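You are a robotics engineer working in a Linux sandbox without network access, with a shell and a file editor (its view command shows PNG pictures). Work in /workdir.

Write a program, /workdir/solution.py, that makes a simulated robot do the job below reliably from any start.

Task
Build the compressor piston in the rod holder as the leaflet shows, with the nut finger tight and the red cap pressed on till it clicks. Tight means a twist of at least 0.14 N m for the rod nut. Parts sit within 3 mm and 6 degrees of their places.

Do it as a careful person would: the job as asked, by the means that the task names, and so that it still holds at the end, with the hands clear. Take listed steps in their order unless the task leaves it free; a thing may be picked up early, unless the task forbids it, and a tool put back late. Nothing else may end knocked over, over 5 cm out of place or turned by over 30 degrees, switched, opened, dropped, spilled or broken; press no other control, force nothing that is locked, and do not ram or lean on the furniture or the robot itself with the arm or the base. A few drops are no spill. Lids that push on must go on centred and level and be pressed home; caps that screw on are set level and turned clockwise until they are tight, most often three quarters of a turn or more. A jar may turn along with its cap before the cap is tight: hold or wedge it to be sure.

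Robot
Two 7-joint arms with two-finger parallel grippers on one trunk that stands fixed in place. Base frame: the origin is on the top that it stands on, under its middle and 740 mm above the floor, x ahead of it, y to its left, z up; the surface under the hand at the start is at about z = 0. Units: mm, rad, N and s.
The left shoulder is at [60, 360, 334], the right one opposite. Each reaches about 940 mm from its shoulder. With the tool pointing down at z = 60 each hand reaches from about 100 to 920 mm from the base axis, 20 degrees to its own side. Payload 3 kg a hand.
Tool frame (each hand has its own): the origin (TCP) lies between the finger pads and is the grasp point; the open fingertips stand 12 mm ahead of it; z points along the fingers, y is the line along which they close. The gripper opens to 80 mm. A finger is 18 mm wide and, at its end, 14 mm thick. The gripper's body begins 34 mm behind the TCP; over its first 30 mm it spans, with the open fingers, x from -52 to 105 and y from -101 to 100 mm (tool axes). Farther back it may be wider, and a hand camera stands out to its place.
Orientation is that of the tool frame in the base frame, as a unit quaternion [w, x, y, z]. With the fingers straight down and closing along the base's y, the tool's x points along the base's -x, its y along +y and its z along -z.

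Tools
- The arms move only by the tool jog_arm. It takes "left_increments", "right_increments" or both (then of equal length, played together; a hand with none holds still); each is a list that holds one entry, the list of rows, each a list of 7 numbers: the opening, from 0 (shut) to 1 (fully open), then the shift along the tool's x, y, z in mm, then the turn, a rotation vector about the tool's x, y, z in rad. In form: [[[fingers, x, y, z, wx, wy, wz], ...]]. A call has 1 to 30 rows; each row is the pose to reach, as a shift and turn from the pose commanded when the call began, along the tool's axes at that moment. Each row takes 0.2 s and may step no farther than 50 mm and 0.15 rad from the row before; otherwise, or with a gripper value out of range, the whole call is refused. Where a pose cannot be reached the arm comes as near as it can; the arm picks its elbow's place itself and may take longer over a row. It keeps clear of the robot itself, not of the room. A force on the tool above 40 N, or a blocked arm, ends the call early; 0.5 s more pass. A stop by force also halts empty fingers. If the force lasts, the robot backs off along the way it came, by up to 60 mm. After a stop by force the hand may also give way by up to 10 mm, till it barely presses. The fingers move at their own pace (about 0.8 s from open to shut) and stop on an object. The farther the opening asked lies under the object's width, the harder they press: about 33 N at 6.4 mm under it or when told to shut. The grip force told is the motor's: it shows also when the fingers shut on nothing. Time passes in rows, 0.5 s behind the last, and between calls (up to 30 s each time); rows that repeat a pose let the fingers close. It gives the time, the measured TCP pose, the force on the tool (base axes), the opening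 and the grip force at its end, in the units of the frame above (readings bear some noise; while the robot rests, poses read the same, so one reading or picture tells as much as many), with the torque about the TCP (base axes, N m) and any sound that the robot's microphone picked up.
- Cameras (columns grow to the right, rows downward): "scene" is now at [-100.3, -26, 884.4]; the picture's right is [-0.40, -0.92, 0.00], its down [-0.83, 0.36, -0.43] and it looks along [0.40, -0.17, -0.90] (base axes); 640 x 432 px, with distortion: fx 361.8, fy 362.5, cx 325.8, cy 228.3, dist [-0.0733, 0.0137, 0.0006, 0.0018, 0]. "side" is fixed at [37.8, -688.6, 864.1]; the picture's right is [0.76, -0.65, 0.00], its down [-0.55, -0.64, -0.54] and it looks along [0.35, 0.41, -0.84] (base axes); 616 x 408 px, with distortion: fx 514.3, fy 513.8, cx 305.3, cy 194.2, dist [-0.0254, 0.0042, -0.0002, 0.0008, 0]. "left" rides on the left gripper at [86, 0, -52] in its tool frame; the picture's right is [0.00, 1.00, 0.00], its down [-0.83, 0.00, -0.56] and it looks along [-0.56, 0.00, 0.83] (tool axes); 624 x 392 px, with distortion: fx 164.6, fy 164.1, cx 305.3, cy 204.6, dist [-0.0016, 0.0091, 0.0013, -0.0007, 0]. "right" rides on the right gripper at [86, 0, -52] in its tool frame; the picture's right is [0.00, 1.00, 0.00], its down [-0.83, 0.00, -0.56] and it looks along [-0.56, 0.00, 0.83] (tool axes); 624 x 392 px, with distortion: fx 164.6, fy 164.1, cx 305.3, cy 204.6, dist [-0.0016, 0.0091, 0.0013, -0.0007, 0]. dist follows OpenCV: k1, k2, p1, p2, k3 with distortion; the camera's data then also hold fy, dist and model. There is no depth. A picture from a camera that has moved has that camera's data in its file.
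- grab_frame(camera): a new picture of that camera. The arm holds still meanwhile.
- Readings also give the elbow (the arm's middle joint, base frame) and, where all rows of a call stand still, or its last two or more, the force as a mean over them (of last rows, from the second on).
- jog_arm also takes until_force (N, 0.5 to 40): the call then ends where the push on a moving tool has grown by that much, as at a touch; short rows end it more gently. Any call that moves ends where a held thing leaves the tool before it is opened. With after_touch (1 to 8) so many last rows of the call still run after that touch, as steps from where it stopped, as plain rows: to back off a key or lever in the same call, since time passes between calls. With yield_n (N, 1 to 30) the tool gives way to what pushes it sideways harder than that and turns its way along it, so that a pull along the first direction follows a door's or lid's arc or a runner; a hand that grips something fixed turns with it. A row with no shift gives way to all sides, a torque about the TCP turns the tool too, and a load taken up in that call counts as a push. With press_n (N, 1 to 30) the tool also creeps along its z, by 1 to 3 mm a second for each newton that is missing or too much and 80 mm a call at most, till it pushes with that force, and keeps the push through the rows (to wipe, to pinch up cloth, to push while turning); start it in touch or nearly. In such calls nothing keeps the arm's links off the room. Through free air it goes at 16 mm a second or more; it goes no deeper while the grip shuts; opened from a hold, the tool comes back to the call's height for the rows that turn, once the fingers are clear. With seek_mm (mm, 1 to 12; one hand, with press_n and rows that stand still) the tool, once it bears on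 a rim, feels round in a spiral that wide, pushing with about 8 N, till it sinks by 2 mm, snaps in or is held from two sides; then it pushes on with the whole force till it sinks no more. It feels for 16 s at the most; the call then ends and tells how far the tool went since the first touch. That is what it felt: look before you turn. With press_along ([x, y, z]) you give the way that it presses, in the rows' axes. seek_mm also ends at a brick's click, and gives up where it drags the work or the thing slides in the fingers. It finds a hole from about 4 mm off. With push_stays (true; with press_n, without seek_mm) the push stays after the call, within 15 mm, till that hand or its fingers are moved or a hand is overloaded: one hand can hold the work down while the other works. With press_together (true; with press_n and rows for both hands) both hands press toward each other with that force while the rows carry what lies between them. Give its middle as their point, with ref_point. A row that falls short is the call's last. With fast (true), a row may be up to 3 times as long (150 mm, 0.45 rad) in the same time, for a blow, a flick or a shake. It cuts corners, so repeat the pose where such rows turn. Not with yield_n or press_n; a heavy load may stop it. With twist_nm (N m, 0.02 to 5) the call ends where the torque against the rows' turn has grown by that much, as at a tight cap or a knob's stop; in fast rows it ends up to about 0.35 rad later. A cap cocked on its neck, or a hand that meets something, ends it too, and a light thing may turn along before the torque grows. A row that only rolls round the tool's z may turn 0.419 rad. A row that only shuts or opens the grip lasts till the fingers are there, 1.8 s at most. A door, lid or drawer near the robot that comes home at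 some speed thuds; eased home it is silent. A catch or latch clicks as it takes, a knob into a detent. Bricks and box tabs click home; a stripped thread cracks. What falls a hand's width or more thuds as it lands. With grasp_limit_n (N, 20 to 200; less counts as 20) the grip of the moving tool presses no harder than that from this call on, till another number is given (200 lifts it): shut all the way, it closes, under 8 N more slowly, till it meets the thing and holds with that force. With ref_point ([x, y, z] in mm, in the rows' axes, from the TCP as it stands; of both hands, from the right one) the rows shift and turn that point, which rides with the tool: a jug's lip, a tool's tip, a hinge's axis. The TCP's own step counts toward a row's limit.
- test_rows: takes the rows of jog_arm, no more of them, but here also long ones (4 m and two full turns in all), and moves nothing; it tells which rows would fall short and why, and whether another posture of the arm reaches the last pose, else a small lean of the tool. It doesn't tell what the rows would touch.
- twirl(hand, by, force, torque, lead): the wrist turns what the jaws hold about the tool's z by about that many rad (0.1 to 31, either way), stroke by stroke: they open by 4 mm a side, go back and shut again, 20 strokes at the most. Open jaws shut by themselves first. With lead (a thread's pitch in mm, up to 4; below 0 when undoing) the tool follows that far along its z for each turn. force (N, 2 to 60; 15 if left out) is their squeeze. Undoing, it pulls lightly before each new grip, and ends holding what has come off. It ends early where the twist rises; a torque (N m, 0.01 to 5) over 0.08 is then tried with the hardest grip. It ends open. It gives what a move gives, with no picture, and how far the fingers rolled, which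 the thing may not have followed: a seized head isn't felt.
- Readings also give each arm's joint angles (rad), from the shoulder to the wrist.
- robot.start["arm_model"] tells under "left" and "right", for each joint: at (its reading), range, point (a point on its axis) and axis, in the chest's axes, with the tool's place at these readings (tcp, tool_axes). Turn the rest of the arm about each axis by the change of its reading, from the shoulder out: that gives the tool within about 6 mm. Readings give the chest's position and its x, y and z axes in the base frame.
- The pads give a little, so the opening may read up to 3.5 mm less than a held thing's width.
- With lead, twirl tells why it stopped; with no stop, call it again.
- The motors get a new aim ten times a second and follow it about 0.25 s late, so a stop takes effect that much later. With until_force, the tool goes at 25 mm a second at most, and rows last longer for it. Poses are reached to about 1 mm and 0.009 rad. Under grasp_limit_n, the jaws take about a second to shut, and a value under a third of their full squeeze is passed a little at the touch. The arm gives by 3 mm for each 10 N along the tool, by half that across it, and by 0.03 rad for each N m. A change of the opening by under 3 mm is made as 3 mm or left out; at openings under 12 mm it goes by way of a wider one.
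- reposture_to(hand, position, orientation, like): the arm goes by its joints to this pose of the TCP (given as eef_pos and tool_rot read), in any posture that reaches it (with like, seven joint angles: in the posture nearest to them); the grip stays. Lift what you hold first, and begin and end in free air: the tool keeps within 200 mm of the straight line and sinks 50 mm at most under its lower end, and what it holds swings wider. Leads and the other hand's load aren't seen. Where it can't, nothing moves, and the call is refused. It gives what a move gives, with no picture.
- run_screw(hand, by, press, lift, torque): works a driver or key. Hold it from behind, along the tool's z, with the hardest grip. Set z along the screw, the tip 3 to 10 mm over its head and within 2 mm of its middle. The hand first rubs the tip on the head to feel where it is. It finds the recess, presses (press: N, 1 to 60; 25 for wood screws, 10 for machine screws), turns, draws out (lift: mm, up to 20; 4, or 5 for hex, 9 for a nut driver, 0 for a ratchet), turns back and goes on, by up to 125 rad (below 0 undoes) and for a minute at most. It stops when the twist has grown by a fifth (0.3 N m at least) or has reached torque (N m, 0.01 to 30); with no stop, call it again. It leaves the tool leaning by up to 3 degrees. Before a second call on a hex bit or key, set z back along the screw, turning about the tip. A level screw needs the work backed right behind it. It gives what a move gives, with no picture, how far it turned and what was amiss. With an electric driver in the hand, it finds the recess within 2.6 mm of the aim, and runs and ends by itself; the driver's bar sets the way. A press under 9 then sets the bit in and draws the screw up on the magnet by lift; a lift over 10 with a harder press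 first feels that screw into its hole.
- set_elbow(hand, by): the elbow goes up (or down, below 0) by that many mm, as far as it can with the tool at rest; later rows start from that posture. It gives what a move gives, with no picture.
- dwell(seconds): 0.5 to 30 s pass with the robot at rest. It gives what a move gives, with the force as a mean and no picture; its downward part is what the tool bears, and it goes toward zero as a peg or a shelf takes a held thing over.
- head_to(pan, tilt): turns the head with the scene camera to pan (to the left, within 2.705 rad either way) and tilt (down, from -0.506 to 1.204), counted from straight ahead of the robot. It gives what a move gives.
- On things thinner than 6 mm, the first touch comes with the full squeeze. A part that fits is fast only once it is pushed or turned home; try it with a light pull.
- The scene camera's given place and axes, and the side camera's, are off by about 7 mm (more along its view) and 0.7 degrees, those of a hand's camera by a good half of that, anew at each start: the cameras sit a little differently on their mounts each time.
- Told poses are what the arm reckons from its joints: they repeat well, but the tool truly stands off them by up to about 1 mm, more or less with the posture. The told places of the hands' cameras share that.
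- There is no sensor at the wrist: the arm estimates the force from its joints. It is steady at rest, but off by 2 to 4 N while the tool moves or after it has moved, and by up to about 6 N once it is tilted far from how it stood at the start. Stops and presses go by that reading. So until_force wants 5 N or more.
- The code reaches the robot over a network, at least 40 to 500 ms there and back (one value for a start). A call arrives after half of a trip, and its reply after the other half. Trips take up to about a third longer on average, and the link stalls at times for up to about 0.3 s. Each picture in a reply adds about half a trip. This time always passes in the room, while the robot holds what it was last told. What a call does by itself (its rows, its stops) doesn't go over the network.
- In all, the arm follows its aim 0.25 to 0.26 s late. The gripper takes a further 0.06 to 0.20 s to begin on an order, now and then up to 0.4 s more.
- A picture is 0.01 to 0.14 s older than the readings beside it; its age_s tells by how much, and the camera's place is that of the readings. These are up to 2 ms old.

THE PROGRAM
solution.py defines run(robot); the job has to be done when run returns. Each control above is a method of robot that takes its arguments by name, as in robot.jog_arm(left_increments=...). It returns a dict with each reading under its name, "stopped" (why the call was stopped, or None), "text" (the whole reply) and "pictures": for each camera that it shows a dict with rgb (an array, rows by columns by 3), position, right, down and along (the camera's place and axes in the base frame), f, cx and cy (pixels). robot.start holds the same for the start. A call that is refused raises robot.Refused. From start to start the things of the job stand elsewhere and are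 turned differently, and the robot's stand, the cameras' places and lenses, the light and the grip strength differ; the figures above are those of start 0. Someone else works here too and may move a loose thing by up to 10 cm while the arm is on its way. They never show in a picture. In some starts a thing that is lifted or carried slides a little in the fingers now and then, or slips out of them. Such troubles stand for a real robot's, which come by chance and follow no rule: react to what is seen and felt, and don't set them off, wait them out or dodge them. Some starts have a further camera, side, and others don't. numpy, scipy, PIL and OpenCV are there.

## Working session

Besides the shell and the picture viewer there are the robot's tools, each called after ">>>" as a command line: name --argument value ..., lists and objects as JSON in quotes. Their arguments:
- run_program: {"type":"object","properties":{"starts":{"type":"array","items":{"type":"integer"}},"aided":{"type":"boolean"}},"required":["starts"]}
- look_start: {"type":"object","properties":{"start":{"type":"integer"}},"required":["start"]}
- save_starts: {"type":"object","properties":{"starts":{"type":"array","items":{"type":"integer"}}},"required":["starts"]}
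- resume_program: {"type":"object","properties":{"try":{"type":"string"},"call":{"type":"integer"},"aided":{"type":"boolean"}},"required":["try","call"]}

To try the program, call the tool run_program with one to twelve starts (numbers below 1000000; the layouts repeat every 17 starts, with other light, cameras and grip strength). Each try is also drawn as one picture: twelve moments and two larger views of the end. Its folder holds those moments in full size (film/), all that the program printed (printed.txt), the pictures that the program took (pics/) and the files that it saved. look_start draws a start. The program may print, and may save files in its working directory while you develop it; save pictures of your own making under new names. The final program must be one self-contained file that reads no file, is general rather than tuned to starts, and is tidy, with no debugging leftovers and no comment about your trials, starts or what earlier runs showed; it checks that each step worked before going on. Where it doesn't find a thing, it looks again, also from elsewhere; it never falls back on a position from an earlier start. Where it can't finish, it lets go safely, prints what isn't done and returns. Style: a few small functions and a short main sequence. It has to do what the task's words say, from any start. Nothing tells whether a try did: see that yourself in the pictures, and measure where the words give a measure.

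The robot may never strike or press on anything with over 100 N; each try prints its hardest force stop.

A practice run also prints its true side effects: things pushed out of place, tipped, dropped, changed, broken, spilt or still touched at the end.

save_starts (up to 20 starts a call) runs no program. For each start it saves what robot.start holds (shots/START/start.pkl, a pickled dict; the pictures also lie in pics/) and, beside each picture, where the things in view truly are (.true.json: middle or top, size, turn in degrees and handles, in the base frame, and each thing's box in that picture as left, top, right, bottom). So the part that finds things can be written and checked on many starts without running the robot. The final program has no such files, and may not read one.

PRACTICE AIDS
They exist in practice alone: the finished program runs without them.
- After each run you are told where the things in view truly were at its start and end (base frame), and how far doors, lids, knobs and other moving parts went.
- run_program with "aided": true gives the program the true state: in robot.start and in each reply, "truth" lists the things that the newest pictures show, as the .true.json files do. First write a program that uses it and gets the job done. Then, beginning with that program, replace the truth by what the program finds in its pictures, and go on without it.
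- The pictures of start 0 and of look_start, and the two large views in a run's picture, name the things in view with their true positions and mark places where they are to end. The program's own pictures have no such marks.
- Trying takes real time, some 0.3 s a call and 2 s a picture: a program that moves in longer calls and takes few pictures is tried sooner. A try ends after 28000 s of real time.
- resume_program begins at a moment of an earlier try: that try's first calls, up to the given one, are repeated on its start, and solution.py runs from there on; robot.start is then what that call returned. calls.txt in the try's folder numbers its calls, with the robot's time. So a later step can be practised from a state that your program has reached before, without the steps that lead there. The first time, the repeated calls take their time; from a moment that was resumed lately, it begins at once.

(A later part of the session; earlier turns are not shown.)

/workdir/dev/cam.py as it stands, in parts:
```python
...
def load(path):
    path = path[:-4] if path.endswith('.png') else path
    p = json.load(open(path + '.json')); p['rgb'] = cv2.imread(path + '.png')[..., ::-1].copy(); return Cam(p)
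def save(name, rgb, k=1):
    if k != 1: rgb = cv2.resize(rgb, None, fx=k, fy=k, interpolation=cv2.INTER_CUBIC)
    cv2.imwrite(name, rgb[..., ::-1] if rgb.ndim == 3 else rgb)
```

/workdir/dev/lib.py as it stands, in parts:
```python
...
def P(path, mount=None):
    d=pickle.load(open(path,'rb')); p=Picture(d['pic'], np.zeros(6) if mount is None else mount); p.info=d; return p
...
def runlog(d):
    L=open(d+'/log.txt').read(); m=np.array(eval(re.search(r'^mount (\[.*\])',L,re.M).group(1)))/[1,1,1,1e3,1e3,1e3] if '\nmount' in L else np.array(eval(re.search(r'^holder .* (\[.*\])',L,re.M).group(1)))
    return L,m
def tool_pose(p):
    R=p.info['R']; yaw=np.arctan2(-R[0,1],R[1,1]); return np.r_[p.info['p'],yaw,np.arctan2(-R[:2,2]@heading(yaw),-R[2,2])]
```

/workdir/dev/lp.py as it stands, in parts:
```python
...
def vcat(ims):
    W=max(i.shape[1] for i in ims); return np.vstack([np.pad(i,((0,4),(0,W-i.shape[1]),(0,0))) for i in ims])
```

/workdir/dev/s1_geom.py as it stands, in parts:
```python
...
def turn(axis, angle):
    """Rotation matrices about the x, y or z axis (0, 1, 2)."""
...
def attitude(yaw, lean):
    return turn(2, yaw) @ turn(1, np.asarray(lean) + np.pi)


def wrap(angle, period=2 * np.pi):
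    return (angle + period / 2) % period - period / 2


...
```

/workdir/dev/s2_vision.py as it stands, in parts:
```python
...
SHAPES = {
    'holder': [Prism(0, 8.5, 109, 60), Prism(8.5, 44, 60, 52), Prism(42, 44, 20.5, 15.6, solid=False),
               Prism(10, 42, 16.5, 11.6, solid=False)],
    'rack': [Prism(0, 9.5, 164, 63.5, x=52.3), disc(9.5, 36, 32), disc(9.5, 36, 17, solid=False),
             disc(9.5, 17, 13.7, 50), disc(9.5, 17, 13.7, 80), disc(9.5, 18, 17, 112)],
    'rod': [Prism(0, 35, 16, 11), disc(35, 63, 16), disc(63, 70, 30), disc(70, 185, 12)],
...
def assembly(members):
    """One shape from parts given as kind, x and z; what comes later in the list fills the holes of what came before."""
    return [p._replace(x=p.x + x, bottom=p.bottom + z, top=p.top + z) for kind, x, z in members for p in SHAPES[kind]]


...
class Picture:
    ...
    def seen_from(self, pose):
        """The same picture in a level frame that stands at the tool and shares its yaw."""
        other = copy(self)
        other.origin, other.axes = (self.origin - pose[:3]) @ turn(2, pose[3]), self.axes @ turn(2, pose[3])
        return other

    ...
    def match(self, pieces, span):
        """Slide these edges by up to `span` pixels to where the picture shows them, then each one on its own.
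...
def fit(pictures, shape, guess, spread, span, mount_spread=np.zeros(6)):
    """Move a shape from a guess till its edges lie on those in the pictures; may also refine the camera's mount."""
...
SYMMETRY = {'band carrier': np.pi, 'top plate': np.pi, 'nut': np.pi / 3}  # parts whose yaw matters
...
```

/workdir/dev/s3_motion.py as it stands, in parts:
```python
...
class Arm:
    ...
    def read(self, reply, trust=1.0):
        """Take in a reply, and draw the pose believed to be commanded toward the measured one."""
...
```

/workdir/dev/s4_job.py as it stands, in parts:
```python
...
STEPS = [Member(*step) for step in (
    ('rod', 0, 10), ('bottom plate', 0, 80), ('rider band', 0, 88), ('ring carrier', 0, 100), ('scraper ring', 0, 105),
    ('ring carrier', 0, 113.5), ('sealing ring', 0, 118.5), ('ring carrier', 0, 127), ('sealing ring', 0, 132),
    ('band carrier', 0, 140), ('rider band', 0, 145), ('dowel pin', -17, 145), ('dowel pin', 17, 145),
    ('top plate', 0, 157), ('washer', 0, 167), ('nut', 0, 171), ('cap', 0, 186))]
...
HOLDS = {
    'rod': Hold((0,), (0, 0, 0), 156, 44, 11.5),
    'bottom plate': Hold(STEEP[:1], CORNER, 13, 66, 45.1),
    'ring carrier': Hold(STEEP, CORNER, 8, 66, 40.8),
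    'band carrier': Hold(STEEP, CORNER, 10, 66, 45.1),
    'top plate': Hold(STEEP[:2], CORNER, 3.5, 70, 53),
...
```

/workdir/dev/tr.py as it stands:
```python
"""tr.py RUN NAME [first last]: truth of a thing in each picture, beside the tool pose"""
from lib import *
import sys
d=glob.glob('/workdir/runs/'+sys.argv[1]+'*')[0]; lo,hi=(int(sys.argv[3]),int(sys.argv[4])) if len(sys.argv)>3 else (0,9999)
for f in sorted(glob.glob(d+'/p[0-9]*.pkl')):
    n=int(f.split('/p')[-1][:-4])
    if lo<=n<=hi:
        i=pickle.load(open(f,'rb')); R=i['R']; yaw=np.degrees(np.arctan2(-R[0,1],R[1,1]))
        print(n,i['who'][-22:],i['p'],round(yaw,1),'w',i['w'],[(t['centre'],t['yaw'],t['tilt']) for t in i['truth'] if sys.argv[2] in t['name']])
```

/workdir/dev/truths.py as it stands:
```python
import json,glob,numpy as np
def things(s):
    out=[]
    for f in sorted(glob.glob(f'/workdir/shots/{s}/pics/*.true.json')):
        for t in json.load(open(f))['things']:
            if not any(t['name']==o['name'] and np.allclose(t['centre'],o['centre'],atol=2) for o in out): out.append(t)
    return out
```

View /workdir/start0/pics/000_scene.png

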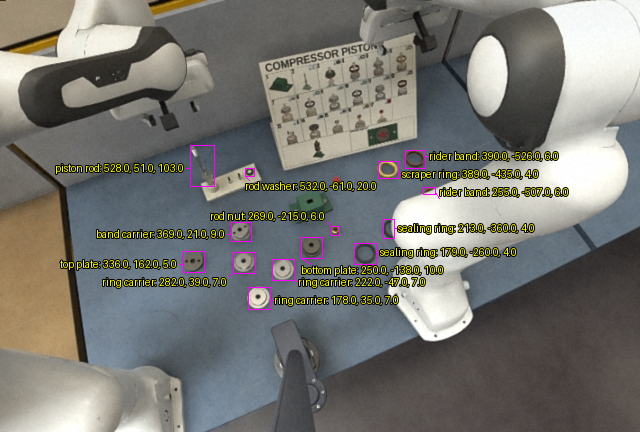

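```bash
cd /workdir; dev/lg 025_start55 | head -150
```

```text
fixtures [0.8600000143051147, 0.7599999904632568, 0.6100000143051147] [354.0, 222.0, 0.0, -1.54, 0.0] [490.0, 372.0, 0.0, -1.78, 0.0] [482.0, -70.0, 0
holder [358.82, 219.59, 0.0, -1.57, 0.0] 0.5
mount [-3.76, -0.12, 6.46, -6.47, 2.9, 2.21]
rack [503.54, 418.79, 0.0, -1.79, 0.0] 0.51 331.88 [480.71, 317.36, 0.0, 1.35, 0.0] 0.29 -11.28
STEP rod 0 10
  spot rod [503.69, 418.57, 10.0, -1.79, 0.0] 0.53 0.26
  spot rod [503.83, 418.19, 10.0, -1.79, 0.0] 0.53 0.41
  width 11.6
  held [-0.93, -0.17, -1.1, 0.0, 0.02] 0.47
  held [-1.48, 0.03, -1.14, 0.0, 0.02] 0.45
  slid [-0.55, 0.03, -0.03, 0.0, 0.0]
  goal [358.06, 219.91, 0.0, -1.57, 0.0] 0.41
  lower [0.73, 0.3, 0.26] F
STEP bottom plate 0 80
  spot bottom plate [379.58, 335.67, 0.0, 0.7, 0.0] 0.52 0.53
  spot bottom plate [379.67, 335.54, 0.0, 0.7, 0.0] 0.48 0.16
  width 44.9
  held [-0.17, -0.18, -0.73, 0.0, -0.02] 0.46
  held [-0.0, -0.65, -1.71, 0.0, -0.04] 0.54
  slid [0.16, -0.65, -0.98, 0.0, -0.02]
  goal [358.38, 219.27, 0.0, -1.57, 0.0] 0.5
  lower [0.51, 0.48, -0.51] F
STEP rider band 0 88
  spot rider band [367.3, -97.12, 0.0, 0.0, 0.0] 0.74 1.72
  spot rider band [367.2, -97.32, 0.0, 0.0, 0.0] 0.63 0.23
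  width 54.8
  held [-0.25, 0.01, -1.49, 0.0, -0.05] 0.67
  held [-1.2, -0.7, -1.4, 0.0, -0.05] 0.6
  slid [-0.94, -0.7, 0.09, 0.0, -0.01]
  goal [358.7, 219.65, 0.0, -1.57, 0.0] 0.46
  lower [0.78, -0.41, 0.36] F
STEP ring carrier 0 100
  spot ring carrier [287.53, 312.53, 0.0, 1.75, 0.0] 0.59 0.7
  spot ring carrier [287.32, 312.75, 0.0, 1.75, 0.0] 0.53 0.3
  width 40.6
  held [0.59, 0.21, -1.23, 0.0, -0.02] 0.47
  held [-0.08, -0.7, -3.51, 0.0, -0.0] 0.55
  slid [-0.67, -0.7, -2.28, 0.0, 0.01]
  goal [359.25, 219.15, 0.0, -1.57, 0.0] 0.47
  lower [0.05, -0.05, 0.55] F
STEP scraper ring 0 105
  spot scraper ring [394.51, 19.78, 0.0, 0.0, 0.0] 0.72 0.55
  spot scraper ring [394.49, 19.67, 0.0, 0.0, 0.0] 0.68 0.11
  width 54.8
  held [0.94, 0.12, -1.76, 0.0, -0.04] 0.7
  held [0.03, -0.93, -1.69, 0.0, -0.06] 0.67
  slid [-0.92, -0.93, 0.07, 0.0, -0.02]
  goal [359.03, 219.7, 0.0, -1.57, 0.0] 0.61
  lower [0.21, -0.26, 0.36] F
STEP ring carrier 0 113.5
  spot ring carrier [181.53, 542.46, 0.0, 1.05, 0.0] 0.53 1.6
  spot ring carrier [181.78, 542.67, 0.0, 1.05, 0.0] 0.51 0.32
  width 40.9
  held [0.47, 0.16, -1.49, 0.0, -0.03] 0.49
  held [0.82, -0.67, -1.17, 0.0, -0.02] 0.57
  slid [0.36, -0.67, 0.33, 0.0, 0.0]
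  goal [358.86, 219.55, 0.0, -1.57, 0.0] 0.52
  lower [0.25, 0.22, 0.68] F
STEP sealing ring 0 118.5
  spot sealing ring [200.38, 202.58, 0.0, 0.0, 0.0] 0.65 1.72
  spot sealing ring [200.2, 202.25, 0.0, 0.0, 0.0] 0.59 0.38
  width 54.8
  held [-0.29, -0.81, -1.3, 0.0, -0.08] 0.6
  held [-1.68, -1.19, -1.82, 0.0, -0.01] 0.53
  slid [-1.39, -1.19, -0.52, 0.0, 0.06]
  goal [358.61, 219.84, 0.0, -1.57, 0.0] 0.61
  lower [-0.03, -0.11, 0.5] F
STEP ring carrier 0 127
  spot ring carrier [243.76, 397.47, 0.0, 1.75, 0.0] 0.62 0.58
  spot ring carrier [244.24, 397.49, 0.0, 1.75, 0.0] 0.59 0.48
  width 40.6
  held [-0.48, -0.47, -1.49, 0.0, -0.01] 0.52
  held [-0.05, -0.73, -0.47, 0.0, -0.02] 0.59
  slid [0.43, -0.73, 1.02, 0.0, -0.01]
  goal [357.83, 220.12, 0.0, -1.57, 0.0] 0.5
  lower [0.87, 0.24, 0.48] F
STEP sealing ring 0 132
  spot sealing ring [209.43, 30.01, 0.0, 0.0, 0.0] 0.59 0.57
  spot sealing ring [209.1, 29.86, 0.0, 0.0, 0.0] 0.53 0.37
  width 54.5
  held [0.83, -0.65, -1.13, 0.0, -0.08] 0.52
  held [0.63, -0.96, -0.71, 0.0, -0.02] 0.55
  slid [-0.2, -0.96, 0.41, 0.0, 0.06]
  goal [358.16, 219.81, 0.0, -1.57, 0.0] 0.6
  lower [0.59, -0.13, -0.29] F
STEP band carrier 0 140
  spot band carrier [398.9, 452.1, 0.0, 1.6, 0.0] 0.59 0.91
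  spot band carrier [398.91, 451.87, 0.0, 1.6, 0.0] 0.53 0.23
  width 45.2
  held [0.92, -0.34, -0.65, 0.0, 0.01] 0.53
  held [1.45, -0.22, -1.07, 0.02, -0.01] 0.5
  slid [0.53, -0.22, -0.43, 0.02, -0.01]
  goal [358.02, 219.35, 0.0, -1.57, 0.0] 0.43
  lower [0.56, 0.02, -0.66] F
STEP rider band 0 145
  spot rider band [257.71, -97.5, 0.0, 0.0, 0.0] 0.71 1.53
  spot rider band [257.63, -97.44, 0.0, 0.0, 0.0] 0.62 0.1
  width 54.8
  held [0.95, -0.53, -0.98, 0.0, -0.05] 0.67
  held [1.27, -0.68, -1.07, 0.0, -0.04] 0.6
  slid [0.32, -0.68, -0.08, 0.0, 0.01]
  goal [358.67, 219.52, 0.0, -1.57, 0.0] 0.54
  lower [0.35, -0.09, -0.24] F
STEP dowel pin -17 145
  spot dowel pin [492.85, 369.85, 10.0, -1.78, 0.0] 0.54 0.59
  spot dowel pin [492.66, 369.67, 10.0, -1.78, 0.0] 0.41 0.26
  width 4.6
  held [0.05, -0.53, 2.98, 0.0, 0.01] 0.36
  held [0.12, -0.77, 0.45, 0.0, -0.01] 0.47
  slid [0.07, -0.77, -2.53, 0.0, -0.02]
  goal [359.65, 220.12, 0.0, -1.55, 0.0] 0.4
  lower [0.56, -0.21, -2.9] F
STEP dowel pin 17 145
  spot dowel pin [484.88, 339.93, 10.0, -1.78, 0.0] 0.62 1.48
  spot dowel pin [484.92, 340.06, 10.0, -1.78, 0.0] 0.48 0.14
  width 5.0
  held [0.01, -0.73, 0.33, 0.0, 0.0] 0.33
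  held [0.0, 0.54, 0.25, 0.0, 0.03] 0.48
  slid [-0.01, 0.54, -0.08, 0.0, 0.03]
  goal [359.85, 218.75, 0.0, -1.53, 0.0] 0.38
  lower [1.0, 0.3, 11.02] F
  felt [-1.4, 2.4, -1.08]
  lower [-0.9, 2.1, -1.08] F
STEP top plate 0 157
  spot top plate [297.07, 499.43, 0.0, 1.03, 0.0] 0.48 1.79
  spot top plate [297.4, 499.5, 0.0, 0.99, 0.0] 0.42 0.34
  width 52.8
  held [0.37, -0.52, -2.93, 0.04, -0.06] 0.52
  held [0.97, 0.42, -2.69, -0.01, -0.03] 0.53
  slid [0.6, 0.42, 0.24, -0.01, 0.03]
  goal [358.49, 218.61, 0.0, -1.57, 0.0] 0.45
  lower [-0.03, -0.06, 0.58] F
  align 0.01
STEP washer 0 167
  spot washer [477.28, 308.64, 18.0, -1.79, 0.0] 0.45 0.86
  spot washer [477.28, 308.51, 18.0, -1.79, 0.0] 0.36 0.13
  width 22.4
  held [1.29, -0.3, -0.99, 0.0, -0.0] 0.42
  held [2.48, -0.67, -0.55, 0.0, -0.05] 0.53
  slid [1.19, -0.67, 0.44, 0.0, -0.04]
  goal [357.72, 219.63, 0.0, -1.57, 0.0] 0.35
  lower [0.72, -0.02, 0.69] F
STEP nut 0 171
  spot nut [328.87, 116.86, 0.0, 1.4, 0.0] 0.65 1.22
  spot nut [328.97, 117.04, 0.0, 2.42, 0.0] 0.63 0.21
  width 18.2
  held [0.88, -1.17, -0.53, 0.03, -0.07] 0.56
  held [1.59, -0.94, -2.02, 0.01, -0.08] 0.52
  slid [0.71, -0.94, -1.48, 0.01, -0.01]
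  goal [357.9, 219.99, 0.0, -1.57, 0.0] 0.35
```

```bash
cd /workdir; dev/lg 025_start60 | head -90; cat runs/025_start60/printed.txt; grep -n "left the tool" runs/02[2-5]*/log.txt | cut -c1-260
```

```text
fixtures [0.8399999737739563, 0.7200000286102295, 0.6600000262260437] [360.0, 214.0, 0.0, -1.54, 0.0] [504.0, 420.0, 0.0, -1.86, 0.0] [476.0, -64.0, 0
holder [360.47, 219.02, 0.0, -1.57, 0.0] 0.42
mount [2.35, -1.12, -6.81, -7.76, 3.34, -1.3]
rack [520.51, 475.59, 0.0, -1.84, 0.0] 0.51 334.54 [493.11, 375.3, 0.0, 1.31, 0.0] 0.29 -9.73
STEP rod 0 10
  spot rod [519.8, 474.93, 10.0, -1.84, 0.0] 0.54 0.97
  spot rod [519.82, 475.0, 10.0, -1.84, 0.0] 0.55 0.08
  width 11.8
  held [1.7, -0.77, -0.28, 0.0, -0.0] 0.43
  held [-0.21, -0.53, -1.61, 0.0, 0.01] 0.42
  slid [-1.92, -0.53, -1.33, 0.0, 0.01]
  goal [359.48, 217.99, 0.0, -1.57, 0.0] 0.32
  lower [0.62, -0.24, 31.06] F
  felt [-1.28, -1.04, 30.26]
  lower [-1.38, -0.84, 30.16] F
  felt [-3.08, -0.84, 30.06]
  lower [-3.58, -0.74, 30.16] F
  held [2.26, -0.42, -0.04, 0.0, 0.02] 0.45
  slid [0.55, -0.42, 0.24, 0.0, 0.02]
  goal [359.93, 218.11, 0.0, -1.57, 0.0] 0.34
  lower [0.28, 0.23, 30.74] F
  felt [-0.52, -2.97, 30.54]
  lower [-0.72, -2.77, 30.54] F
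  felt [-3.02, -2.87, 30.54]
  lower [-3.02, -2.97, 30.54] F
  held [1.1, 0.07, -0.98, 0.0, 0.01] 0.43
  slid [-0.6, 0.07, -0.7, 0.0, 0.01]
  goal [358.97, 218.38, 0.0, -1.57, 0.0] 0.33
  lower [-0.1, -0.2, 29.46] F
  felt [-2.0, -0.7, 29.56]
  lower [-1.9, -1.0, 29.56] F
  felt [-1.7, -3.1, 29.46]
  lower [-2.3, -2.9, 29.16] F
  held [2.08, -0.32, -0.03, 0.0, -0.01] 0.44
  slid [0.37, -0.32, 0.25, 0.0, -0.0]
  goal [358.83, 218.28, 0.0, -1.57, 0.0] 0.35
  lower [0.36, 0.05, 30.31] F
  felt [1.66, -2.35, 30.21]
  lower [1.16, -2.85, 30.31] F
  felt [1.66, -5.45, 30.61]
  lower [1.66, -5.65, 30.81] F
  held [0.22, -0.04, -0.47, 0.0, 0.01] 0.41
  slid [-1.48, -0.04, -0.19, 0.0, 0.01]
  goal [358.95, 218.64, 0.0, -1.57, 0.0] 0.31
  lower [0.02, -0.1, 29.21] F
  felt [-1.98, -0.6, 28.91]
  lower [-1.88, -0.5, 29.41] F
  felt [0.62, -1.6, 15.11]
  lower [1.12, -1.2, 7.01] F
TROUBLE it does not go down onto its seat
rod 10 it does not go down onto its seat
robot time 282.5 calls 88 cpu 10
runs/024_start53/log.txt:350:TROUBLE the arm stopped: stopped in row 5 (left hand): the held thing left the tool; the commanded pose is now the measured one
runs/024_start54/log.txt:144:TROUBLE the arm stopped: stopped in row 4 (left hand): the held thing left the tool; the commanded pose is now the measured one
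runs/024_start54/log.txt:446:TROUBLE the arm stopped: stopped in row 9 (left hand): the held thing left the tool; the commanded pose is now the measured one
runs/025_start57/log.txt:185:TROUBLE the arm stopped: stopped in row 6 (left hand): the held thing left the tool; the commanded pose is now the measured one
runs/025_start58/log.txt:548:TROUBLE the arm stopped: stopped in row 3 (left hand): the held thing left the tool; the commanded pose is now the measured one
```

```bash
cd /workdir; dev/py dev/tr.py 025_start60 "piston rod" 25 90; dev/py dev/tr.py 025_start60 "rack" 25 40; for r in 025_start55 025_start56 025_start57 025_start58 025_start59; do echo $r; dev/py dev/tr.py $r "piston rod" 27 42; done
```

```text
28 ind_fixtures/view/look [317.7 202.3 108. ] 14.9 w 80.0 [([520.0, 476.0, 103.0], -105.0, 0)]
32 pick/spot/look [520.  475.5 208.1] 30.0 w 44.1 [([520.0, 476.0, 103.0], -105.0, 0)]
35 pick/spot/look [519.4 475.4 166.4] 30.0 w 44.1 [([520.0, 476.0, 103.0], -105.0, 0)]
38 pick/look [519.5 474.2 165.4] 30.0 w 11.8 [([521.0, 476.0, 103.0], -105.0, 0)]
43 place/aim/look [385.  243.8 218.8] 45.5 w 11.6 [([386.0, 245.0, 154.0], -84.0, 0)]
52 place/aim/look [384.2 244.2 217.4] 45.9 w 11.6 [([386.0, 246.0, 154.0], -79.0, 1)]
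61 place/aim/look [385.4 244.9 217.7] 46.1 w 11.6 [([387.0, 247.0, 154.0], -79.0, 0)]
70 place/aim/look [384.9 244.6 217.8] 45.6 w 11.6 [([387.0, 246.0, 154.0], -79.0, 1)]
79 place/aim/look [384.9 244.2 217.7] 45.4 w 11.6 [([387.0, 245.0, 154.0], -78.0, 1)]
88 look [384.3 243.8 219.7] 45.8 w 11.6 [([384.0, 244.0, 156.0], -82.0, 1)]
28 ind_fixtures/view/look [317.7 202.3 108. ] 14.9 w 80.0 []
32 pick/spot/look [520.  475.5 208.1] 30.0 w 44.1 []
35 pick/spot/look [519.4 475.4 166.4] 30.0 w 44.1 []
38 pick/look [519.5 474.2 165.4] 30.0 w 11.8 []
025_start55
29 ind_fixtures/view/look [316.  199.6 108.4] 30.3 w 79.9 [([505.0, 419.0, 103.0], -102.0, 0)]
33 pick/spot/look [504.2 418.2 207.7] 44.6 w 43.9 [([505.0, 419.0, 103.0], -102.0, 0)]
36 pick/spot/look [503.9 418.3 166.1] 45.2 w 43.9 [([505.0, 419.0, 103.0], -102.0, 0)]
39 pick/look [503.9 418.3 166.2] 45.2 w 11.6 [([505.0, 419.0, 103.0], -102.0, 0)]
025_start56
29 ind_fixtures/view/look [ 313.7 -172.8  108. ] -14.9 w 80.0 [([518.0, 31.0, 103.0], -98.0, 0)]
33 pick/spot/look [517.6  31.8 208.2] -0.1 w 44.0 [([518.0, 31.0, 103.0], -98.0, 0)]
36 pick/spot/look [517.6  31.1 166.1] -0.1 w 44.0 [([518.0, 31.0, 103.0], -98.0, 0)]
39 pick/look [517.6  31.1 166. ] -0.1 w 11.5 [([518.0, 31.0, 103.0], -97.0, 0)]
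025_start57
29 ind_fixtures/view/look [320.1 210.4 108.1] 14.9 w 79.9 [([450.0, 479.0, 103.0], -103.0, 0)]
33 pick/spot/look [449.8 480.6 207.8] 44.9 w 43.9 [([450.0, 479.0, 103.0], -103.0, 0)]
36 pick/spot/look [450.2 479.6 165.8] 44.9 w 43.9 [([450.0, 479.0, 103.0], -103.0, 0)]
39 pick/look [449.9 480.2 165.8] 44.9 w 11.6 [([450.0, 480.0, 103.0], -103.0, 0)]
025_start58
28 ind_fixtures/view/look [366.4 183.4  73.4] -0.2 w 80.1 [([490.0, 357.0, 103.0], -108.0, 0)]
32 ind_fixtures/view/look [327.7 200.5 108. ] 30.0 w 80.1 [([490.0, 357.0, 103.0], -108.0, 0)]
36 pick/spot/look [491.8 357.3 207.4] 59.7 w 43.9 [([490.0, 357.0, 103.0], -108.0, 0)]
39 pick/spot/look [490.8 356.3 166.3] 60.0 w 43.9 [([490.0, 357.0, 103.0], -108.0, 0)]
42 pick/look [490.8 357.2 166.1] 60.0 w 11.4 [([490.0, 357.0, 103.0], -108.0, 0)]
025_start59
30 ind_fixtures/view/look [323.7 197.1 107.5] 29.8 w 80.0 [([474.0, 389.0, 103.0], -96.0, 0)]
34 pick/spot/look [475.6 391.3 208.6] 60.1 w 43.9 [([474.0, 389.0, 103.0], -96.0, 0)]
37 pick/spot/look [474.7 389.8 165.9] 60.1 w 43.9 [([474.0, 389.0, 103.0], -96.0, 0)]
40 pick/look [474.  390.6 166. ] 60.1 w 11.7 [([474.0, 389.0, 103.0], -95.0, 0)]
```

```bash
cd /workdir; cat > dev/x1.py <<'E'
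from truths import *
for s in range(17):
    T=things(s)
    print(s,[(t['name'],t['yaw']) for t in T if 'rod' in t['name'] and 'nut' not in t['name'] and 'cap' not in t['name'] or 'rack' in t['name']])
print(things(1)[0])
E
dev/py dev/x1.py
```

```text
0 [('piston rod', -88.0), ('rod washer', -88.0)]
1 [('piston rod', -61.0), ('rod washer', -61.0)]
2 [('piston rod', -66.0), ('rod washer', -66.0)]
3 [('piston rod', -112.0), ('rod washer', -112.0)]
4 [('piston rod', -102.0), ('rod washer', -102.0)]
5 [('piston rod', -98.0), ('rod washer', -98.0)]
6 [('piston rod', -103.0), ('rod washer', -103.0)]
7 [('piston rod', -108.0), ('rod washer', -108.0)]
8 [('piston rod', -96.0), ('rod washer', -96.0)]
9 [('piston rod', -105.0), ('rod washer', -105.0)]
10 [('piston rod', -99.0), ('rod washer', -99.0)]
11 [('piston rod', -70.0), ('rod washer', -70.0)]
12 [('piston rod', -69.0), ('rod washer', -69.0)]
13 [('piston rod', -86.0), ('rod washer', -86.0)]
14 [('piston rod', -94.0), ('rod washer', -94.0)]
15 [('piston rod', -85.0), ('rod washer', -85.0)]
16 [('piston rod', -99.0), ('rod washer', -99.0)]
{'name': 'piston rod', 'centre': [481.0, 404.0, 103.0], 'size': [30.0, 30.0, 185.0], 'yaw': -61.0, 'tilt': 0, 'foot_top_z': [10.0, 195.0], 'box': [230, 160, 261, 203]}
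```

```bash
cd /workdir; for x in 024_start53:350 024_start54:144 024_start54:446 025_start57:185; do r=${x%:*}; n=${x#*:}; echo == $r; sed -n "$((n-7)),$((n+3))p" runs/$r/log.txt | cut -c1-175; done; cat runs/024_start54/printed.txt
```

```text
== 024_start53
268 jog_arm l pick/go t 400.3 p [205.9, -77.0, 17.6] w 72.3 F [0.3, 1.2, 0.0] q [0.44, 0.89, 0.74, 1.96, -0.32, 1.21, 0.61] {'until_force': 10} 
269 PIC pick/spot/look
  spot rider band [205.19, -76.43, 0.0, 0.0, 0.0] 0.62 0.08
270 jog_arm l pick/go t 401.6 p [206.0, -77.0, 17.7] w 72.3 F [0.3, 1.2, -0.1] q [0.44, 0.89, 0.74, 1.96, -0.32, 1.21, 0.61]  
271 jog_arm l pick/grip t 403.0 p [206.0, -77.0, 17.6] w 55.2 F [0.2, 1.2, 0.1] q [0.44, 0.89, 0.74, 1.96, -0.32, 1.21, 0.61]  
  width 55.2
272 jog_arm l pick/go t 404.6 p [206.1, -77.8, 54.7] w 4.0 F [0.6, 0.8, -1.2] q [0.4, 0.81, 0.78, 1.98, -0.28, 1.26, 0.61]  
TROUBLE the arm stopped: stopped in row 5 (left hand): the held thing left the tool; the commanded pose is now the measured one
273 jog_arm l grip t 405.6 p [205.8, -77.7, 54.4] w 72.1 F [-0.1, 1.3, -1.4] q [0.4, 0.81, 0.78, 1.98, -0.28, 1.26, 0.61]  
274 jog_arm l pick/claim/overview/view/approach/leave/go t 408.0 p [206.7, -76.6, 355.0] w 72.1 F [2.2, 1.2, -0.9] q [0.16, 0.3, 1.08, 1.81, 0.08, 1.83, 0.52]  
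276 jog_arm l pick/claim/overview/view/approach/go t 413.7 p [363.3, 498.4, 350.1] w 72.1 F [0.8, 1.1, -0.3] q [-0.67, -0.48, 0.28, 2.45, -0.02, 1.48, -0.44]  
== 024_start54
104 PIC pick/spot/look
  spot ring carrier [200.61, 544.96, 0.0, 1.57, 0.0] 0.53 0.31
105 jog_arm l pick/go t 183.2 p [201.5, 545.9, 21.3] w 65.9 F [-0.3, 1.1, 4.1] q [-0.75, 0.33, -0.12, 2.7, -0.03, 0.83, -0.06]  
106 jog_arm l pick/grip t 184.9 p [201.5, 546.0, 21.3] w 40.6 F [-0.3, 1.2, 4.3] q [-0.75, 0.33, -0.12, 2.7, -0.03, 0.83, -0.06]  
  width 40.6
107 jog_arm l pick/go t 187.0 p [201.5, 545.7, 63.7] w 40.6 F [-0.5, 1.2, 1.6] q [-0.74, 0.17, -0.13, 2.74, -0.05, 0.95, -0.05]  
108 jog_arm l place/approach/leave/go t 188.6 p [201.4, 545.9, 202.8] w 0.0 F [-0.6, 1.7, 2.1] q [-0.78, -0.28, -0.1, 2.73, -0.08, 1.4, -0.04]  heard: thud
TROUBLE the arm stopped: stopped in row 4 (left hand): the held thing left the tool; the commanded pose is now the measured one
109 jog_arm l grip t 190.5 p [201.4, 545.7, 202.7] w 65.9 F [-0.9, 1.6, 3.5] q [-0.78, -0.28, -0.1, 2.73, -0.08, 1.4, -0.04]  
110 jog_arm l pick/approach/leave/rise/go t 192.0 p [201.8, 546.0, 255.3] w 65.9 F [-0.1, 0.3, 2.4] q [-0.77, -0.39, -0.1, 2.67, -0.08, 1.57, -0.04]  
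112 jog_arm l pick/approach/go t 197.8 p [276.1, 308.9, 63.6] w 65.9 F [-0.1, 1.8, 3.9] q [-0.34, 0.06, 0.26, 2.93, 0.83, 0.8, 0.18]  
== 024_start54
  spot dowel pin [542.24, 269.77, 10.0, -1.96, 0.0] 0.49 0.28
341 jog_arm l pick/go t 577.6 p [544.9, 271.9, 35.5] w 19.8 F [0.1, 1.4, 2.5] q [0.32, 0.45, -0.12, 2.39, 0.16, 0.31, -2.29]  
342 jog_arm l pick/grip t 578.9 p [544.9, 271.9, 35.5] w 4.8 F [0.1, 1.1, 1.8] q [0.31, 0.45, -0.11, 2.39, 0.17, 0.32, -2.3]  
  width 4.8
343 jog_arm l pick/go t 581.0 p [545.1, 272.6, 78.1] w 4.8 F [-0.2, 1.4, -0.6] q [0.33, 0.33, -0.14, 2.41, 0.12, 0.41, -2.26]  
344 jog_arm l place/approach/leave/go t 583.0 p [543.0, 270.7, 255.3] w 4.8 F [0.4, 1.2, 2.1] q [0.34, -0.07, -0.16, 2.37, -0.02, 0.84, -2.16]  
346 jog_arm l place/approach/go t 586.0 p [478.0, 144.4, 254.1] w 0.0 F [1.0, 2.5, 1.5] q [0.44, -0.13, 0.04, 2.43, 0.0, 0.83, -1.09]  heard: thud
TROUBLE the arm stopped: stopped in row 9 (left hand): the held thing left the tool; the commanded pose is now the measured one
347 jog_arm l grip t 587.2 p [478.0, 144.5, 254.0] w 19.8 F [1.2, 2.4, 1.6] q [0.44, -0.13, 0.04, 2.43, 0.0, 0.83, -1.09]  
349 jog_arm l pick/claim/overview/view/approach/go t 592.4 p [443.0, 369.7, 351.9] w 19.8 F [0.8, 0.4, 2.5] q [0.06, -0.3, -0.08, 2.29, -0.03, 1.49, 0.0]  
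350 PIC pick/claim/overview/view/look
== 025_start57
  spot ring carrier [232.26, 568.82, 0.0, 1.4, 0.0] 0.56 0.2
132 jog_arm l pick/go t 206.8 p [232.6, 569.2, 21.7] w 66.0 F [0.3, -0.7, 1.1] q [-0.5, 0.39, -0.31, 2.59, 0.11, 0.9, -0.14]  
133 jog_arm l pick/grip t 208.5 p [233.0, 570.3, 21.5] w 40.9 F [-0.9, -1.7, 0.5] q [-0.5, 0.39, -0.31, 2.58, 0.11, 0.91, -0.15]  
  width 40.9
134 PIC pick/look
  held [-0.44, 0.41, -0.75, 0.0, -0.03] 0.51
135 jog_arm l pick/go t 210.3 p [232.9, 570.3, 64.2] w 24.8 F [0.3, -0.6, -1.2] q [-0.48, 0.25, -0.35, 2.62, 0.05, 1.0, -0.11]  
TROUBLE the arm stopped: stopped in row 6 (left hand): the held thing left the tool; the commanded pose is now the measured one
136 PIC look
ring carrier 100 the arm stopped: stopped in row 4 (left hand): the held thing left the tool; the commanded pose is now the measured one
dowel pin 145 the arm stopped: stopped in row 9 (left hand): the held thing left the tool; the commanded pose is now the measured one
dowel pin 145 it is nowhere to be seen
dowel pin 145 it is nowhere to be seen
robot time 671.8 calls 403 cpu 38
```

```bash
cd /workdir; cat > dev/x1.py <<'E'
from lib import *
import sys
# truth of the held part in the tool frame: at the last look before the grip, and at each aim
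for d in sorted(sum([glob.glob('/workdir/runs/'+a+'*') for a in sys.argv[1:]],[])):
    out=[];last=None
    for f in sorted(glob.glob(d+'/p[0-9]*.pkl')):
        i=pickle.load(open(f,'rb'))
        if not i['truth']: continue
        R=i['R']; yaw=np.arctan2(-R[0,1],R[1,1])
        def near(name=None):
            c=[t for t in i['truth'] if name is None or t['name']==name]
            if not c: return None
            t=min(c,key=lambda t:np.linalg.norm((np.array(t['centre'])-i['p'])*[1,1,0.2]))
            return t['name'],(np.array(t['centre'])-i['p'])@turn(2,yaw),t['yaw']-np.degrees(yaw),t['tilt']
        if 'spot' in i['who']: last=near()
        if 'aim' in i['who'] and last:
            n=near(last[0])
            if n:
                dd=n[1]-last[1]
                if np.abs(dd).max()>2 or n[3]>1 or abs(wrap(n[2]-last[2],360))>3: out.append(f"{f[-7:-4]} {n[0]} {dd.round(0)} yaw {wrap(n[2]-last[2],360):.0f} tilt {n[3]}")
            last=None
    print(d.split('/')[-1]); print('\n'.join('   '+o for o in out))
E
dev/py dev/x1.py 022 023 024 025
```

```text
022_start51

022_start52

023_start52
   340 dowel pin [   0. -205. -333.] yaw 168 tilt 90
024_start51
   112 ring carrier [ -40.  -81. -289.] yaw 31 tilt 0
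   401 rod washer [ -83. -145. -173.] yaw 57 tilt 0
024_start53
   277 rider band [  -3. -278. -245.] yaw 17 tilt 0
024_start54
   205 sealing ring [  -2. -291. -216.] yaw -15 tilt 0
   350 dowel pin [ -86. -166. -181.] yaw -89 tilt 0
025_start55
   102 ring carrier [-0.  1. -3.] yaw -1 tilt 2
   160 sealing ring [-3.  0. -1.] yaw 3 tilt 1
   316 rod washer [1. 0. 0.] yaw 4 tilt 0
   365 scraper ring [ -21.   55. -205.] yaw -30 tilt 0
025_start56

025_start57
   101 ring carrier [-1.  0. -1.] yaw 3 tilt 1
025_start58
   273 dowel pin [ 1.  2. -1.] yaw -1 tilt 0
   295 dowel pin [ 0.  2. -1.] yaw 0 tilt 2
   336 rod washer [0. 0. 1.] yaw -0 tilt 3
   387 bottom plate [ -37.  -57. -205.] yaw -60 tilt 0
025_start59
   225 sealing ring [-2.  1. -1.] yaw 4 tilt 0
   341 rod washer [-2.  2.  0.] yaw -7 tilt 3
   390 dowel pin [  35. -108. -205.] yaw -30 tilt 0
025_start60
   043 piston rod [ 1. -0. -1.] yaw 5 tilt 0
```

```bash
cd /workdir; dev/py dev/tr.py 024_start54 "dowel" 338 403; dev/py dev/tr.py 023_start52 "dowel" 325 400 | head -8; cat > dev/x2.py <<'E'
from lib import *
d='/workdir/runs/024_start54'; L,m=runlog(d)
fs=[f for f in sorted(glob.glob(d+'/p[0-9]*.pkl')) if 350<=int(f[-7:-4])<=360]
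ps=[P(f,m) for f in fs]
save('/workdir/v/a.png',vcat([cv2.resize(p.data['rgb'],None,fx=1.6,fy=1.6,interpolation=cv2.INTER_CUBIC) for p in ps[:2]]))
E
dev/py dev/x2.py; cat dev/cam.py | grep -n "def save" -A5
```

```text
340 pick/spot/look [544.9 271.9  35.5] -134.8 w 19.8 [([361.0, 204.0, 156.0], -66.0, 0), ([542.0, 269.0, 21.0], -112.0, 0)]
350 aim/overview/view/look [443.  369.7 351.9] 0.1 w 19.8 [([361.0, 204.0, 156.0], -66.0, 0), ([479.0, 86.0, 3.0], -14.0, 90)]
353 aim/overview/view/look [442.6 159.8 352.3] 0.1 w 19.8 [([361.0, 204.0, 156.0], -66.0, 0), ([479.0, 86.0, 3.0], -14.0, 90)]
356 aim/overview/view/look [442.7 -50.  352.5] 0.1 w 19.8 [([361.0, 204.0, 156.0], -66.0, 0), ([479.0, 86.0, 3.0], -14.0, 90)]
359 aim/overview/view/look [403.3 439.7 351. ] 0.0 w 19.8 [([361.0, 204.0, 156.0], -66.0, 0), ([479.0, 86.0, 3.0], -14.0, 90)]
362 aim/overview/view/look [402.9 229.7 351.2] -0.1 w 19.8 [([361.0, 204.0, 156.0], -66.0, 0), ([479.0, 86.0, 3.0], -14.0, 90)]
365 aim/overview/view/look [403.2  19.7 351.2] -0.1 w 19.8 [([361.0, 204.0, 156.0], -66.0, 0), ([479.0, 86.0, 3.0], -14.0, 90)]
368 aim/overview/view/look [362.2 510.3 351.3] -0.1 w 19.8 [([361.0, 204.0, 156.0], -66.0, 0), ([479.0, 86.0, 3.0], -14.0, 90)]
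371 aim/overview/view/look [363.2 299.8 351.1] 0.0 w 19.8 [([361.0, 204.0, 156.0], -66.0, 0), ([479.0, 86.0, 3.0], -14.0, 90)]
374 aim/overview/view/look [363.   90.5 351.8] 0.0 w 19.8 [([361.0, 204.0, 156.0], -66.0, 0), ([479.0, 86.0, 3.0], -14.0, 90)]
378 aim/overview/view/look [442.6 370.  352.3] 0.0 w 19.8 [([361.0, 204.0, 156.0], -66.0, 0), ([479.0, 86.0, 3.0], -14.0, 90)]
381 aim/overview/view/look [442.9 160.2 351.8] 0.1 w 19.8 [([361.0, 204.0, 156.0], -66.0, 0), ([479.0, 86.0, 3.0], -14.0, 90)]
384 aim/overview/view/look [443.8 -50.  350.9] 0.1 w 19.8 [([361.0, 204.0, 156.0], -66.0, 0), ([479.0, 86.0, 3.0], -14.0, 90)]
387 aim/overview/view/look [403.3 440.  351.5] 0.1 w 19.8 [([361.0, 204.0, 156.0], -66.0, 0), ([479.0, 86.0, 3.0], -14.0, 90)]
390 aim/overview/view/look [403.1 230.4 351.1] 0.1 w 19.8 [([361.0, 204.0, 156.0], -66.0, 0), ([479.0, 86.0, 3.0], -14.0, 90)]
393 aim/overview/view/look [403.1  19.9 351.4] -0.0 w 19.8 [([361.0, 204.0, 156.0], -66.0, 0), ([479.0, 86.0, 3.0], -14.0, 90)]
396 aim/overview/view/look [363.  510.3 351.2] 0.1 w 19.8 [([361.0, 204.0, 156.0], -66.0, 0), ([479.0, 86.0, 3.0], -14.0, 90)]
399 aim/overview/view/look [363.5 299.9 352.1] -0.0 w 19.8 [([361.0, 204.0, 156.0], -66.0, 0), ([479.0, 86.0, 3.0], -14.0, 90)]
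402 aim/overview/view/look [362.2  89.6 352.3] -0.0 w 19.8 [([361.0, 204.0, 156.0], -66.0, 0), ([479.0, 86.0, 3.0], -14.0, 90)]
333 place/look [363.  249.7 175.4] -90.4 w 4.8 [([369.0, 236.0, 160.0], 156.0, 88), ([363.0, 253.0, 161.0], -77.0, 1)]
340 aim/overview/view/look [362.4 493.8 350.7] 0.1 w 19.8 [([371.0, 235.0, 160.0], 155.0, 90), ([361.0, 288.0, 3.0], -178.0, 90)]
343 aim/overview/view/look [362.6 283.9 351.2] -0.0 w 19.8 [([371.0, 235.0, 160.0], 155.0, 90), ([361.0, 288.0, 3.0], -178.0, 90)]
346 aim/overview/view/look [362.8  73.4 351.6] -0.0 w 19.8 [([371.0, 235.0, 160.0], 155.0, 90), ([361.0, 288.0, 3.0], -178.0, 90)]
349 pick/spot/look [502.9 361.9  77.3] -15.2 w 19.8 [([371.0, 235.0, 160.0], 155.0, 90), ([361.0, 288.0, 3.0], -178.0, 90)]
352 pick/spot/look [492.4 364.5  35.6] -15.1 w 19.8 [([371.0, 235.0, 160.0], 155.0, 90), ([361.0, 288.0, 3.0], -178.0, 90)]
31:def save(name, rgb, k=1):
32-    if k != 1: rgb = cv2.resize(rgb, None, fx=k, fy=k, interpolation=cv2.INTER_CUBIC)
33-    cv2.imwrite(name, rgb[..., ::-1] if rgb.ndim == 3 else rgb)
```

View /workdir/v/a.png

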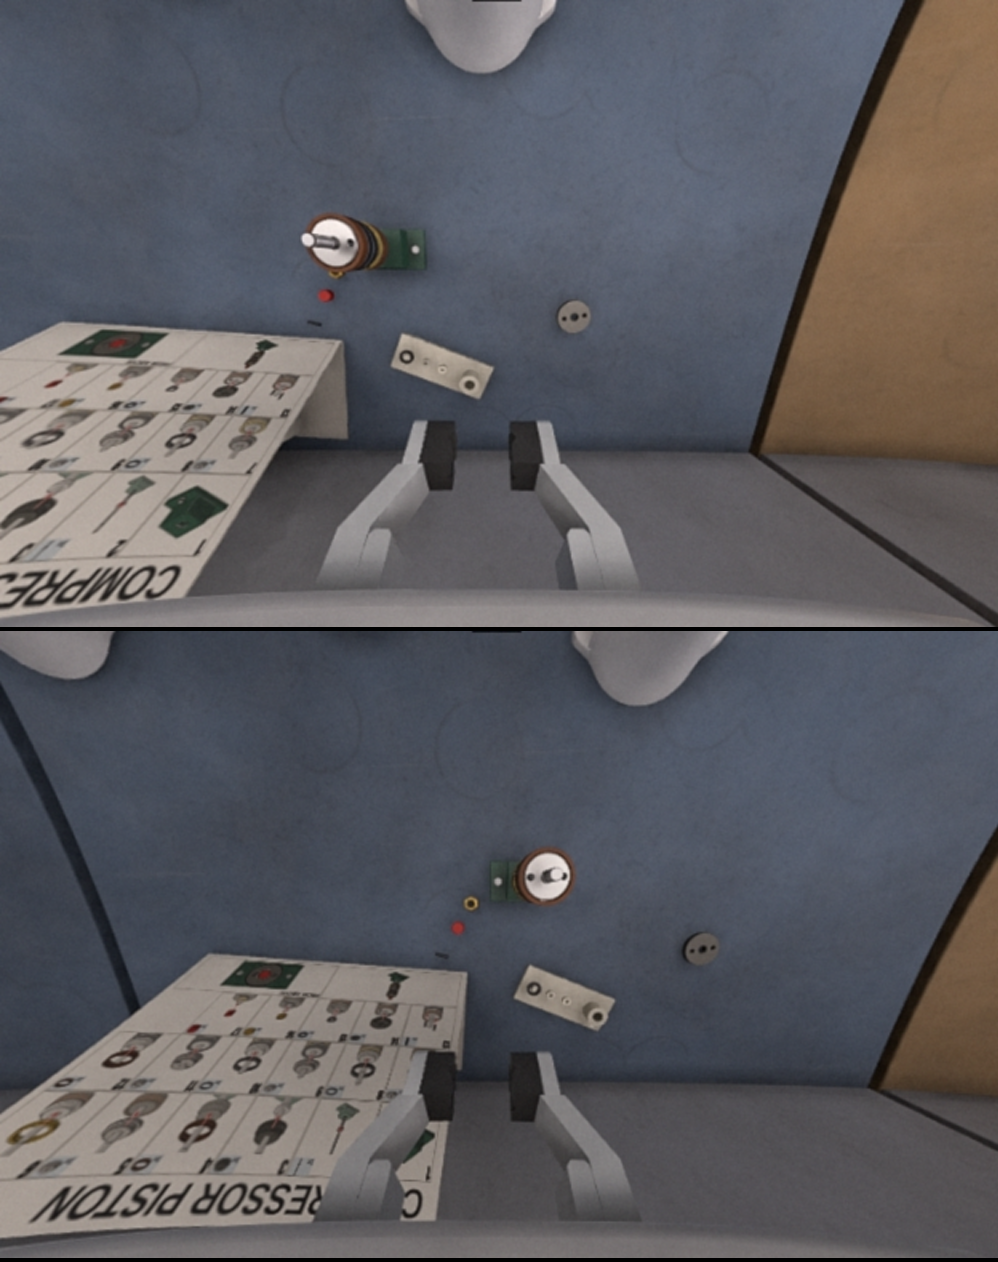

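```bash
cd /workdir; cat > dev/x1.py <<'E'
from lib import *
import sys
note=lambda *a:None
exec(open('/workdir/dev/s4_job.py').read())
NAME={'rod':'piston rod','washer':'rod washer','nut':'rod nut','cap':'rod cap'}
rows=[]
for d in sorted(glob.glob('/workdir/runs/02[45]*')):
    L,m=runlog(d); k=-1; first=False; holder=np.array(eval(re.search(r'^holder (\[.*?\])',L,re.M).group(1)))
    for line in L.split('\n'):
        if line.startswith('STEP'): k+=1; first=True
        g=re.match(r'(\d+) PIC place/(aim/)?look',line)
        if g and first:
            first=False; st=STEPS[k]; p=P(d+'/p%03d.pkl'%int(g.group(1)),m.copy()); T=p.info['truth']; pose=tool_pose(p); h=HOLDS[st.kind]
            c=[t for t in T if t['name']==NAME.get(st.kind,st.kind)]
            rod=[t for t in T if t['name']=='piston rod']
            if not c or not rod or k==0: continue
            t=min(c,key=lambda t:np.linalg.norm(np.array(t['centre'])-pose[:3]))
            if np.linalg.norm(np.array(t['centre'])-pose[:3])>40: continue
            nom=np.r_[attitude(0,pose[4])@h.point-[0,0,h.height],np.radians(t['yaw'])-pose[3],0]
            q=p.seen_from(pose); Z=turn(2,pose[3])
            tp=((np.array(t['centre'])-pose[:3])@Z)[:2]; tr=((np.array(rod[0]['centre'])-pose[:3])@Z)[:2]
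            sy=0.1*(st.kind in SYMMETRY)
            res=[nom]+[fit([q],SHAPES[st.kind],nom,s,4).where for s in ([2,.5,3,sy,.02],[2,.5,3,sy,0],[2,.5,0,sy,0])]
            shape=assembly(STEPS[:k][:0:-1][:4]+STEPS[:1])
            w=np.r_[holder[:3],holder[3],0]
            gs=[w]+[fit([p],shape,w,s,3).where for s in ([2,2,0,0,0],[2,2,2,0,0])]
            gs=[((g[:3]-pose[:3])@Z)[:2]-tr for g in gs]
            rows.append((d[-2:],st.kind,np.array([r[:2]-tp for r in res]),np.array(gs)))
pickle.dump(rows,open('/tmp/rows.pkl','wb'))
for kinds in (('bottom plate','ring carrier','band carrier','top plate'),('rider band','scraper ring','sealing ring'),('washer','nut','cap'),('dowel pin',)):
    R=[r for r in rows if r[1] in kinds]; a=np.array([r[2] for r in R]); g=np.array([r[3] for r in R])
    print(kinds,len(R))
    print(' part mean',a.mean(0).round(1).tolist(),'sd',a.std(0).round(1).tolist())
    print(' goal mean',g.mean(0).round(1).tolist(),'sd',g.std(0).round(1).tolist())
    print(' rel rms (part variant x goal variant)\n',np.sqrt(((a[:,:,None]-g[:,None])**2).sum(-1).mean(0)).T)
E
dev/py dev/x1.py
```

```text
('bottom plate', 'ring carrier', 'band carrier', 'top plate') 42
 part mean [[-0.2, -0.0], [-0.1, 0.2], [-0.3, 0.2], [-0.5, 0.2]] sd [[1.0, 0.4], [0.7, 0.6], [0.8, 0.6], [0.7, 0.6]]
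 goal mean [[-0.2, 0.1], [-1.0, 0.1], [-1.8, 0.1]] sd [[0.6, 0.6], [0.9, 0.8], [0.9, 0.7]]
 rel rms (part variant x goal variant)
 [[1.13 0.61 0.6  0.6 ]
 [1.49 1.19 1.07 0.95]
 [2.02 1.88 1.74 1.58]]
('rider band', 'scraper ring', 'sealing ring') 37
 part mean [[-0.4, -0.1], [0.1, -0.0], [-0.2, -0.0], [-0.3, -0.0]] sd [[1.0, 0.3], [0.7, 0.6], [0.6, 0.6], [0.6, 0.7]]
 goal mean [[-0.2, 0.0], [-0.7, 0.0], [-0.9, 0.0]] sd [[0.5, 0.7], [0.6, 0.7], [0.8, 0.7]]
 rel rms (part variant x goal variant)
 [[1.27 0.65 0.52 0.52]
 [1.37 1.05 0.84 0.79]
 [1.53 1.34 1.1  1.02]]
('washer', 'nut', 'cap') 9
 part mean [[1.1, -0.1], [1.5, 0.2], [0.2, 0.3], [0.6, 0.3]] sd [[3.4, 0.3], [2.4, 0.9], [1.3, 0.9], [2.5, 0.8]]
 goal mean [[-0.2, 0.2], [-1.0, 0.4], [-0.8, 0.4]] sd [[0.5, 0.8], [0.8, 0.9], [0.9, 0.9]]
 rel rms (part variant x goal variant)
 [[3.49 2.84 1.39 2.4 ]
 [3.69 3.08 1.44 2.59]
 [3.45 2.84 1.24 2.32]]
('dowel pin',) 12
 part mean [[-0.3, -0.0], [0.9, -0.2], [0.8, -0.2], [-0.2, -0.2]] sd [[0.7, 0.2], [1.0, 0.5], [1.2, 0.5], [1.5, 0.5]]
 goal mean [[0.0, 0.1], [-0.4, 0.0], [1.0, -0.0]] sd [[0.6, 0.7], [0.7, 0.5], [1.0, 0.5]]
 rel rms (part variant x goal variant)
 [[1.3  1.48 1.5  1.55]
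 [1.07 1.71 1.66 1.44]
 [1.71 1.04 1.18 1.89]]
```

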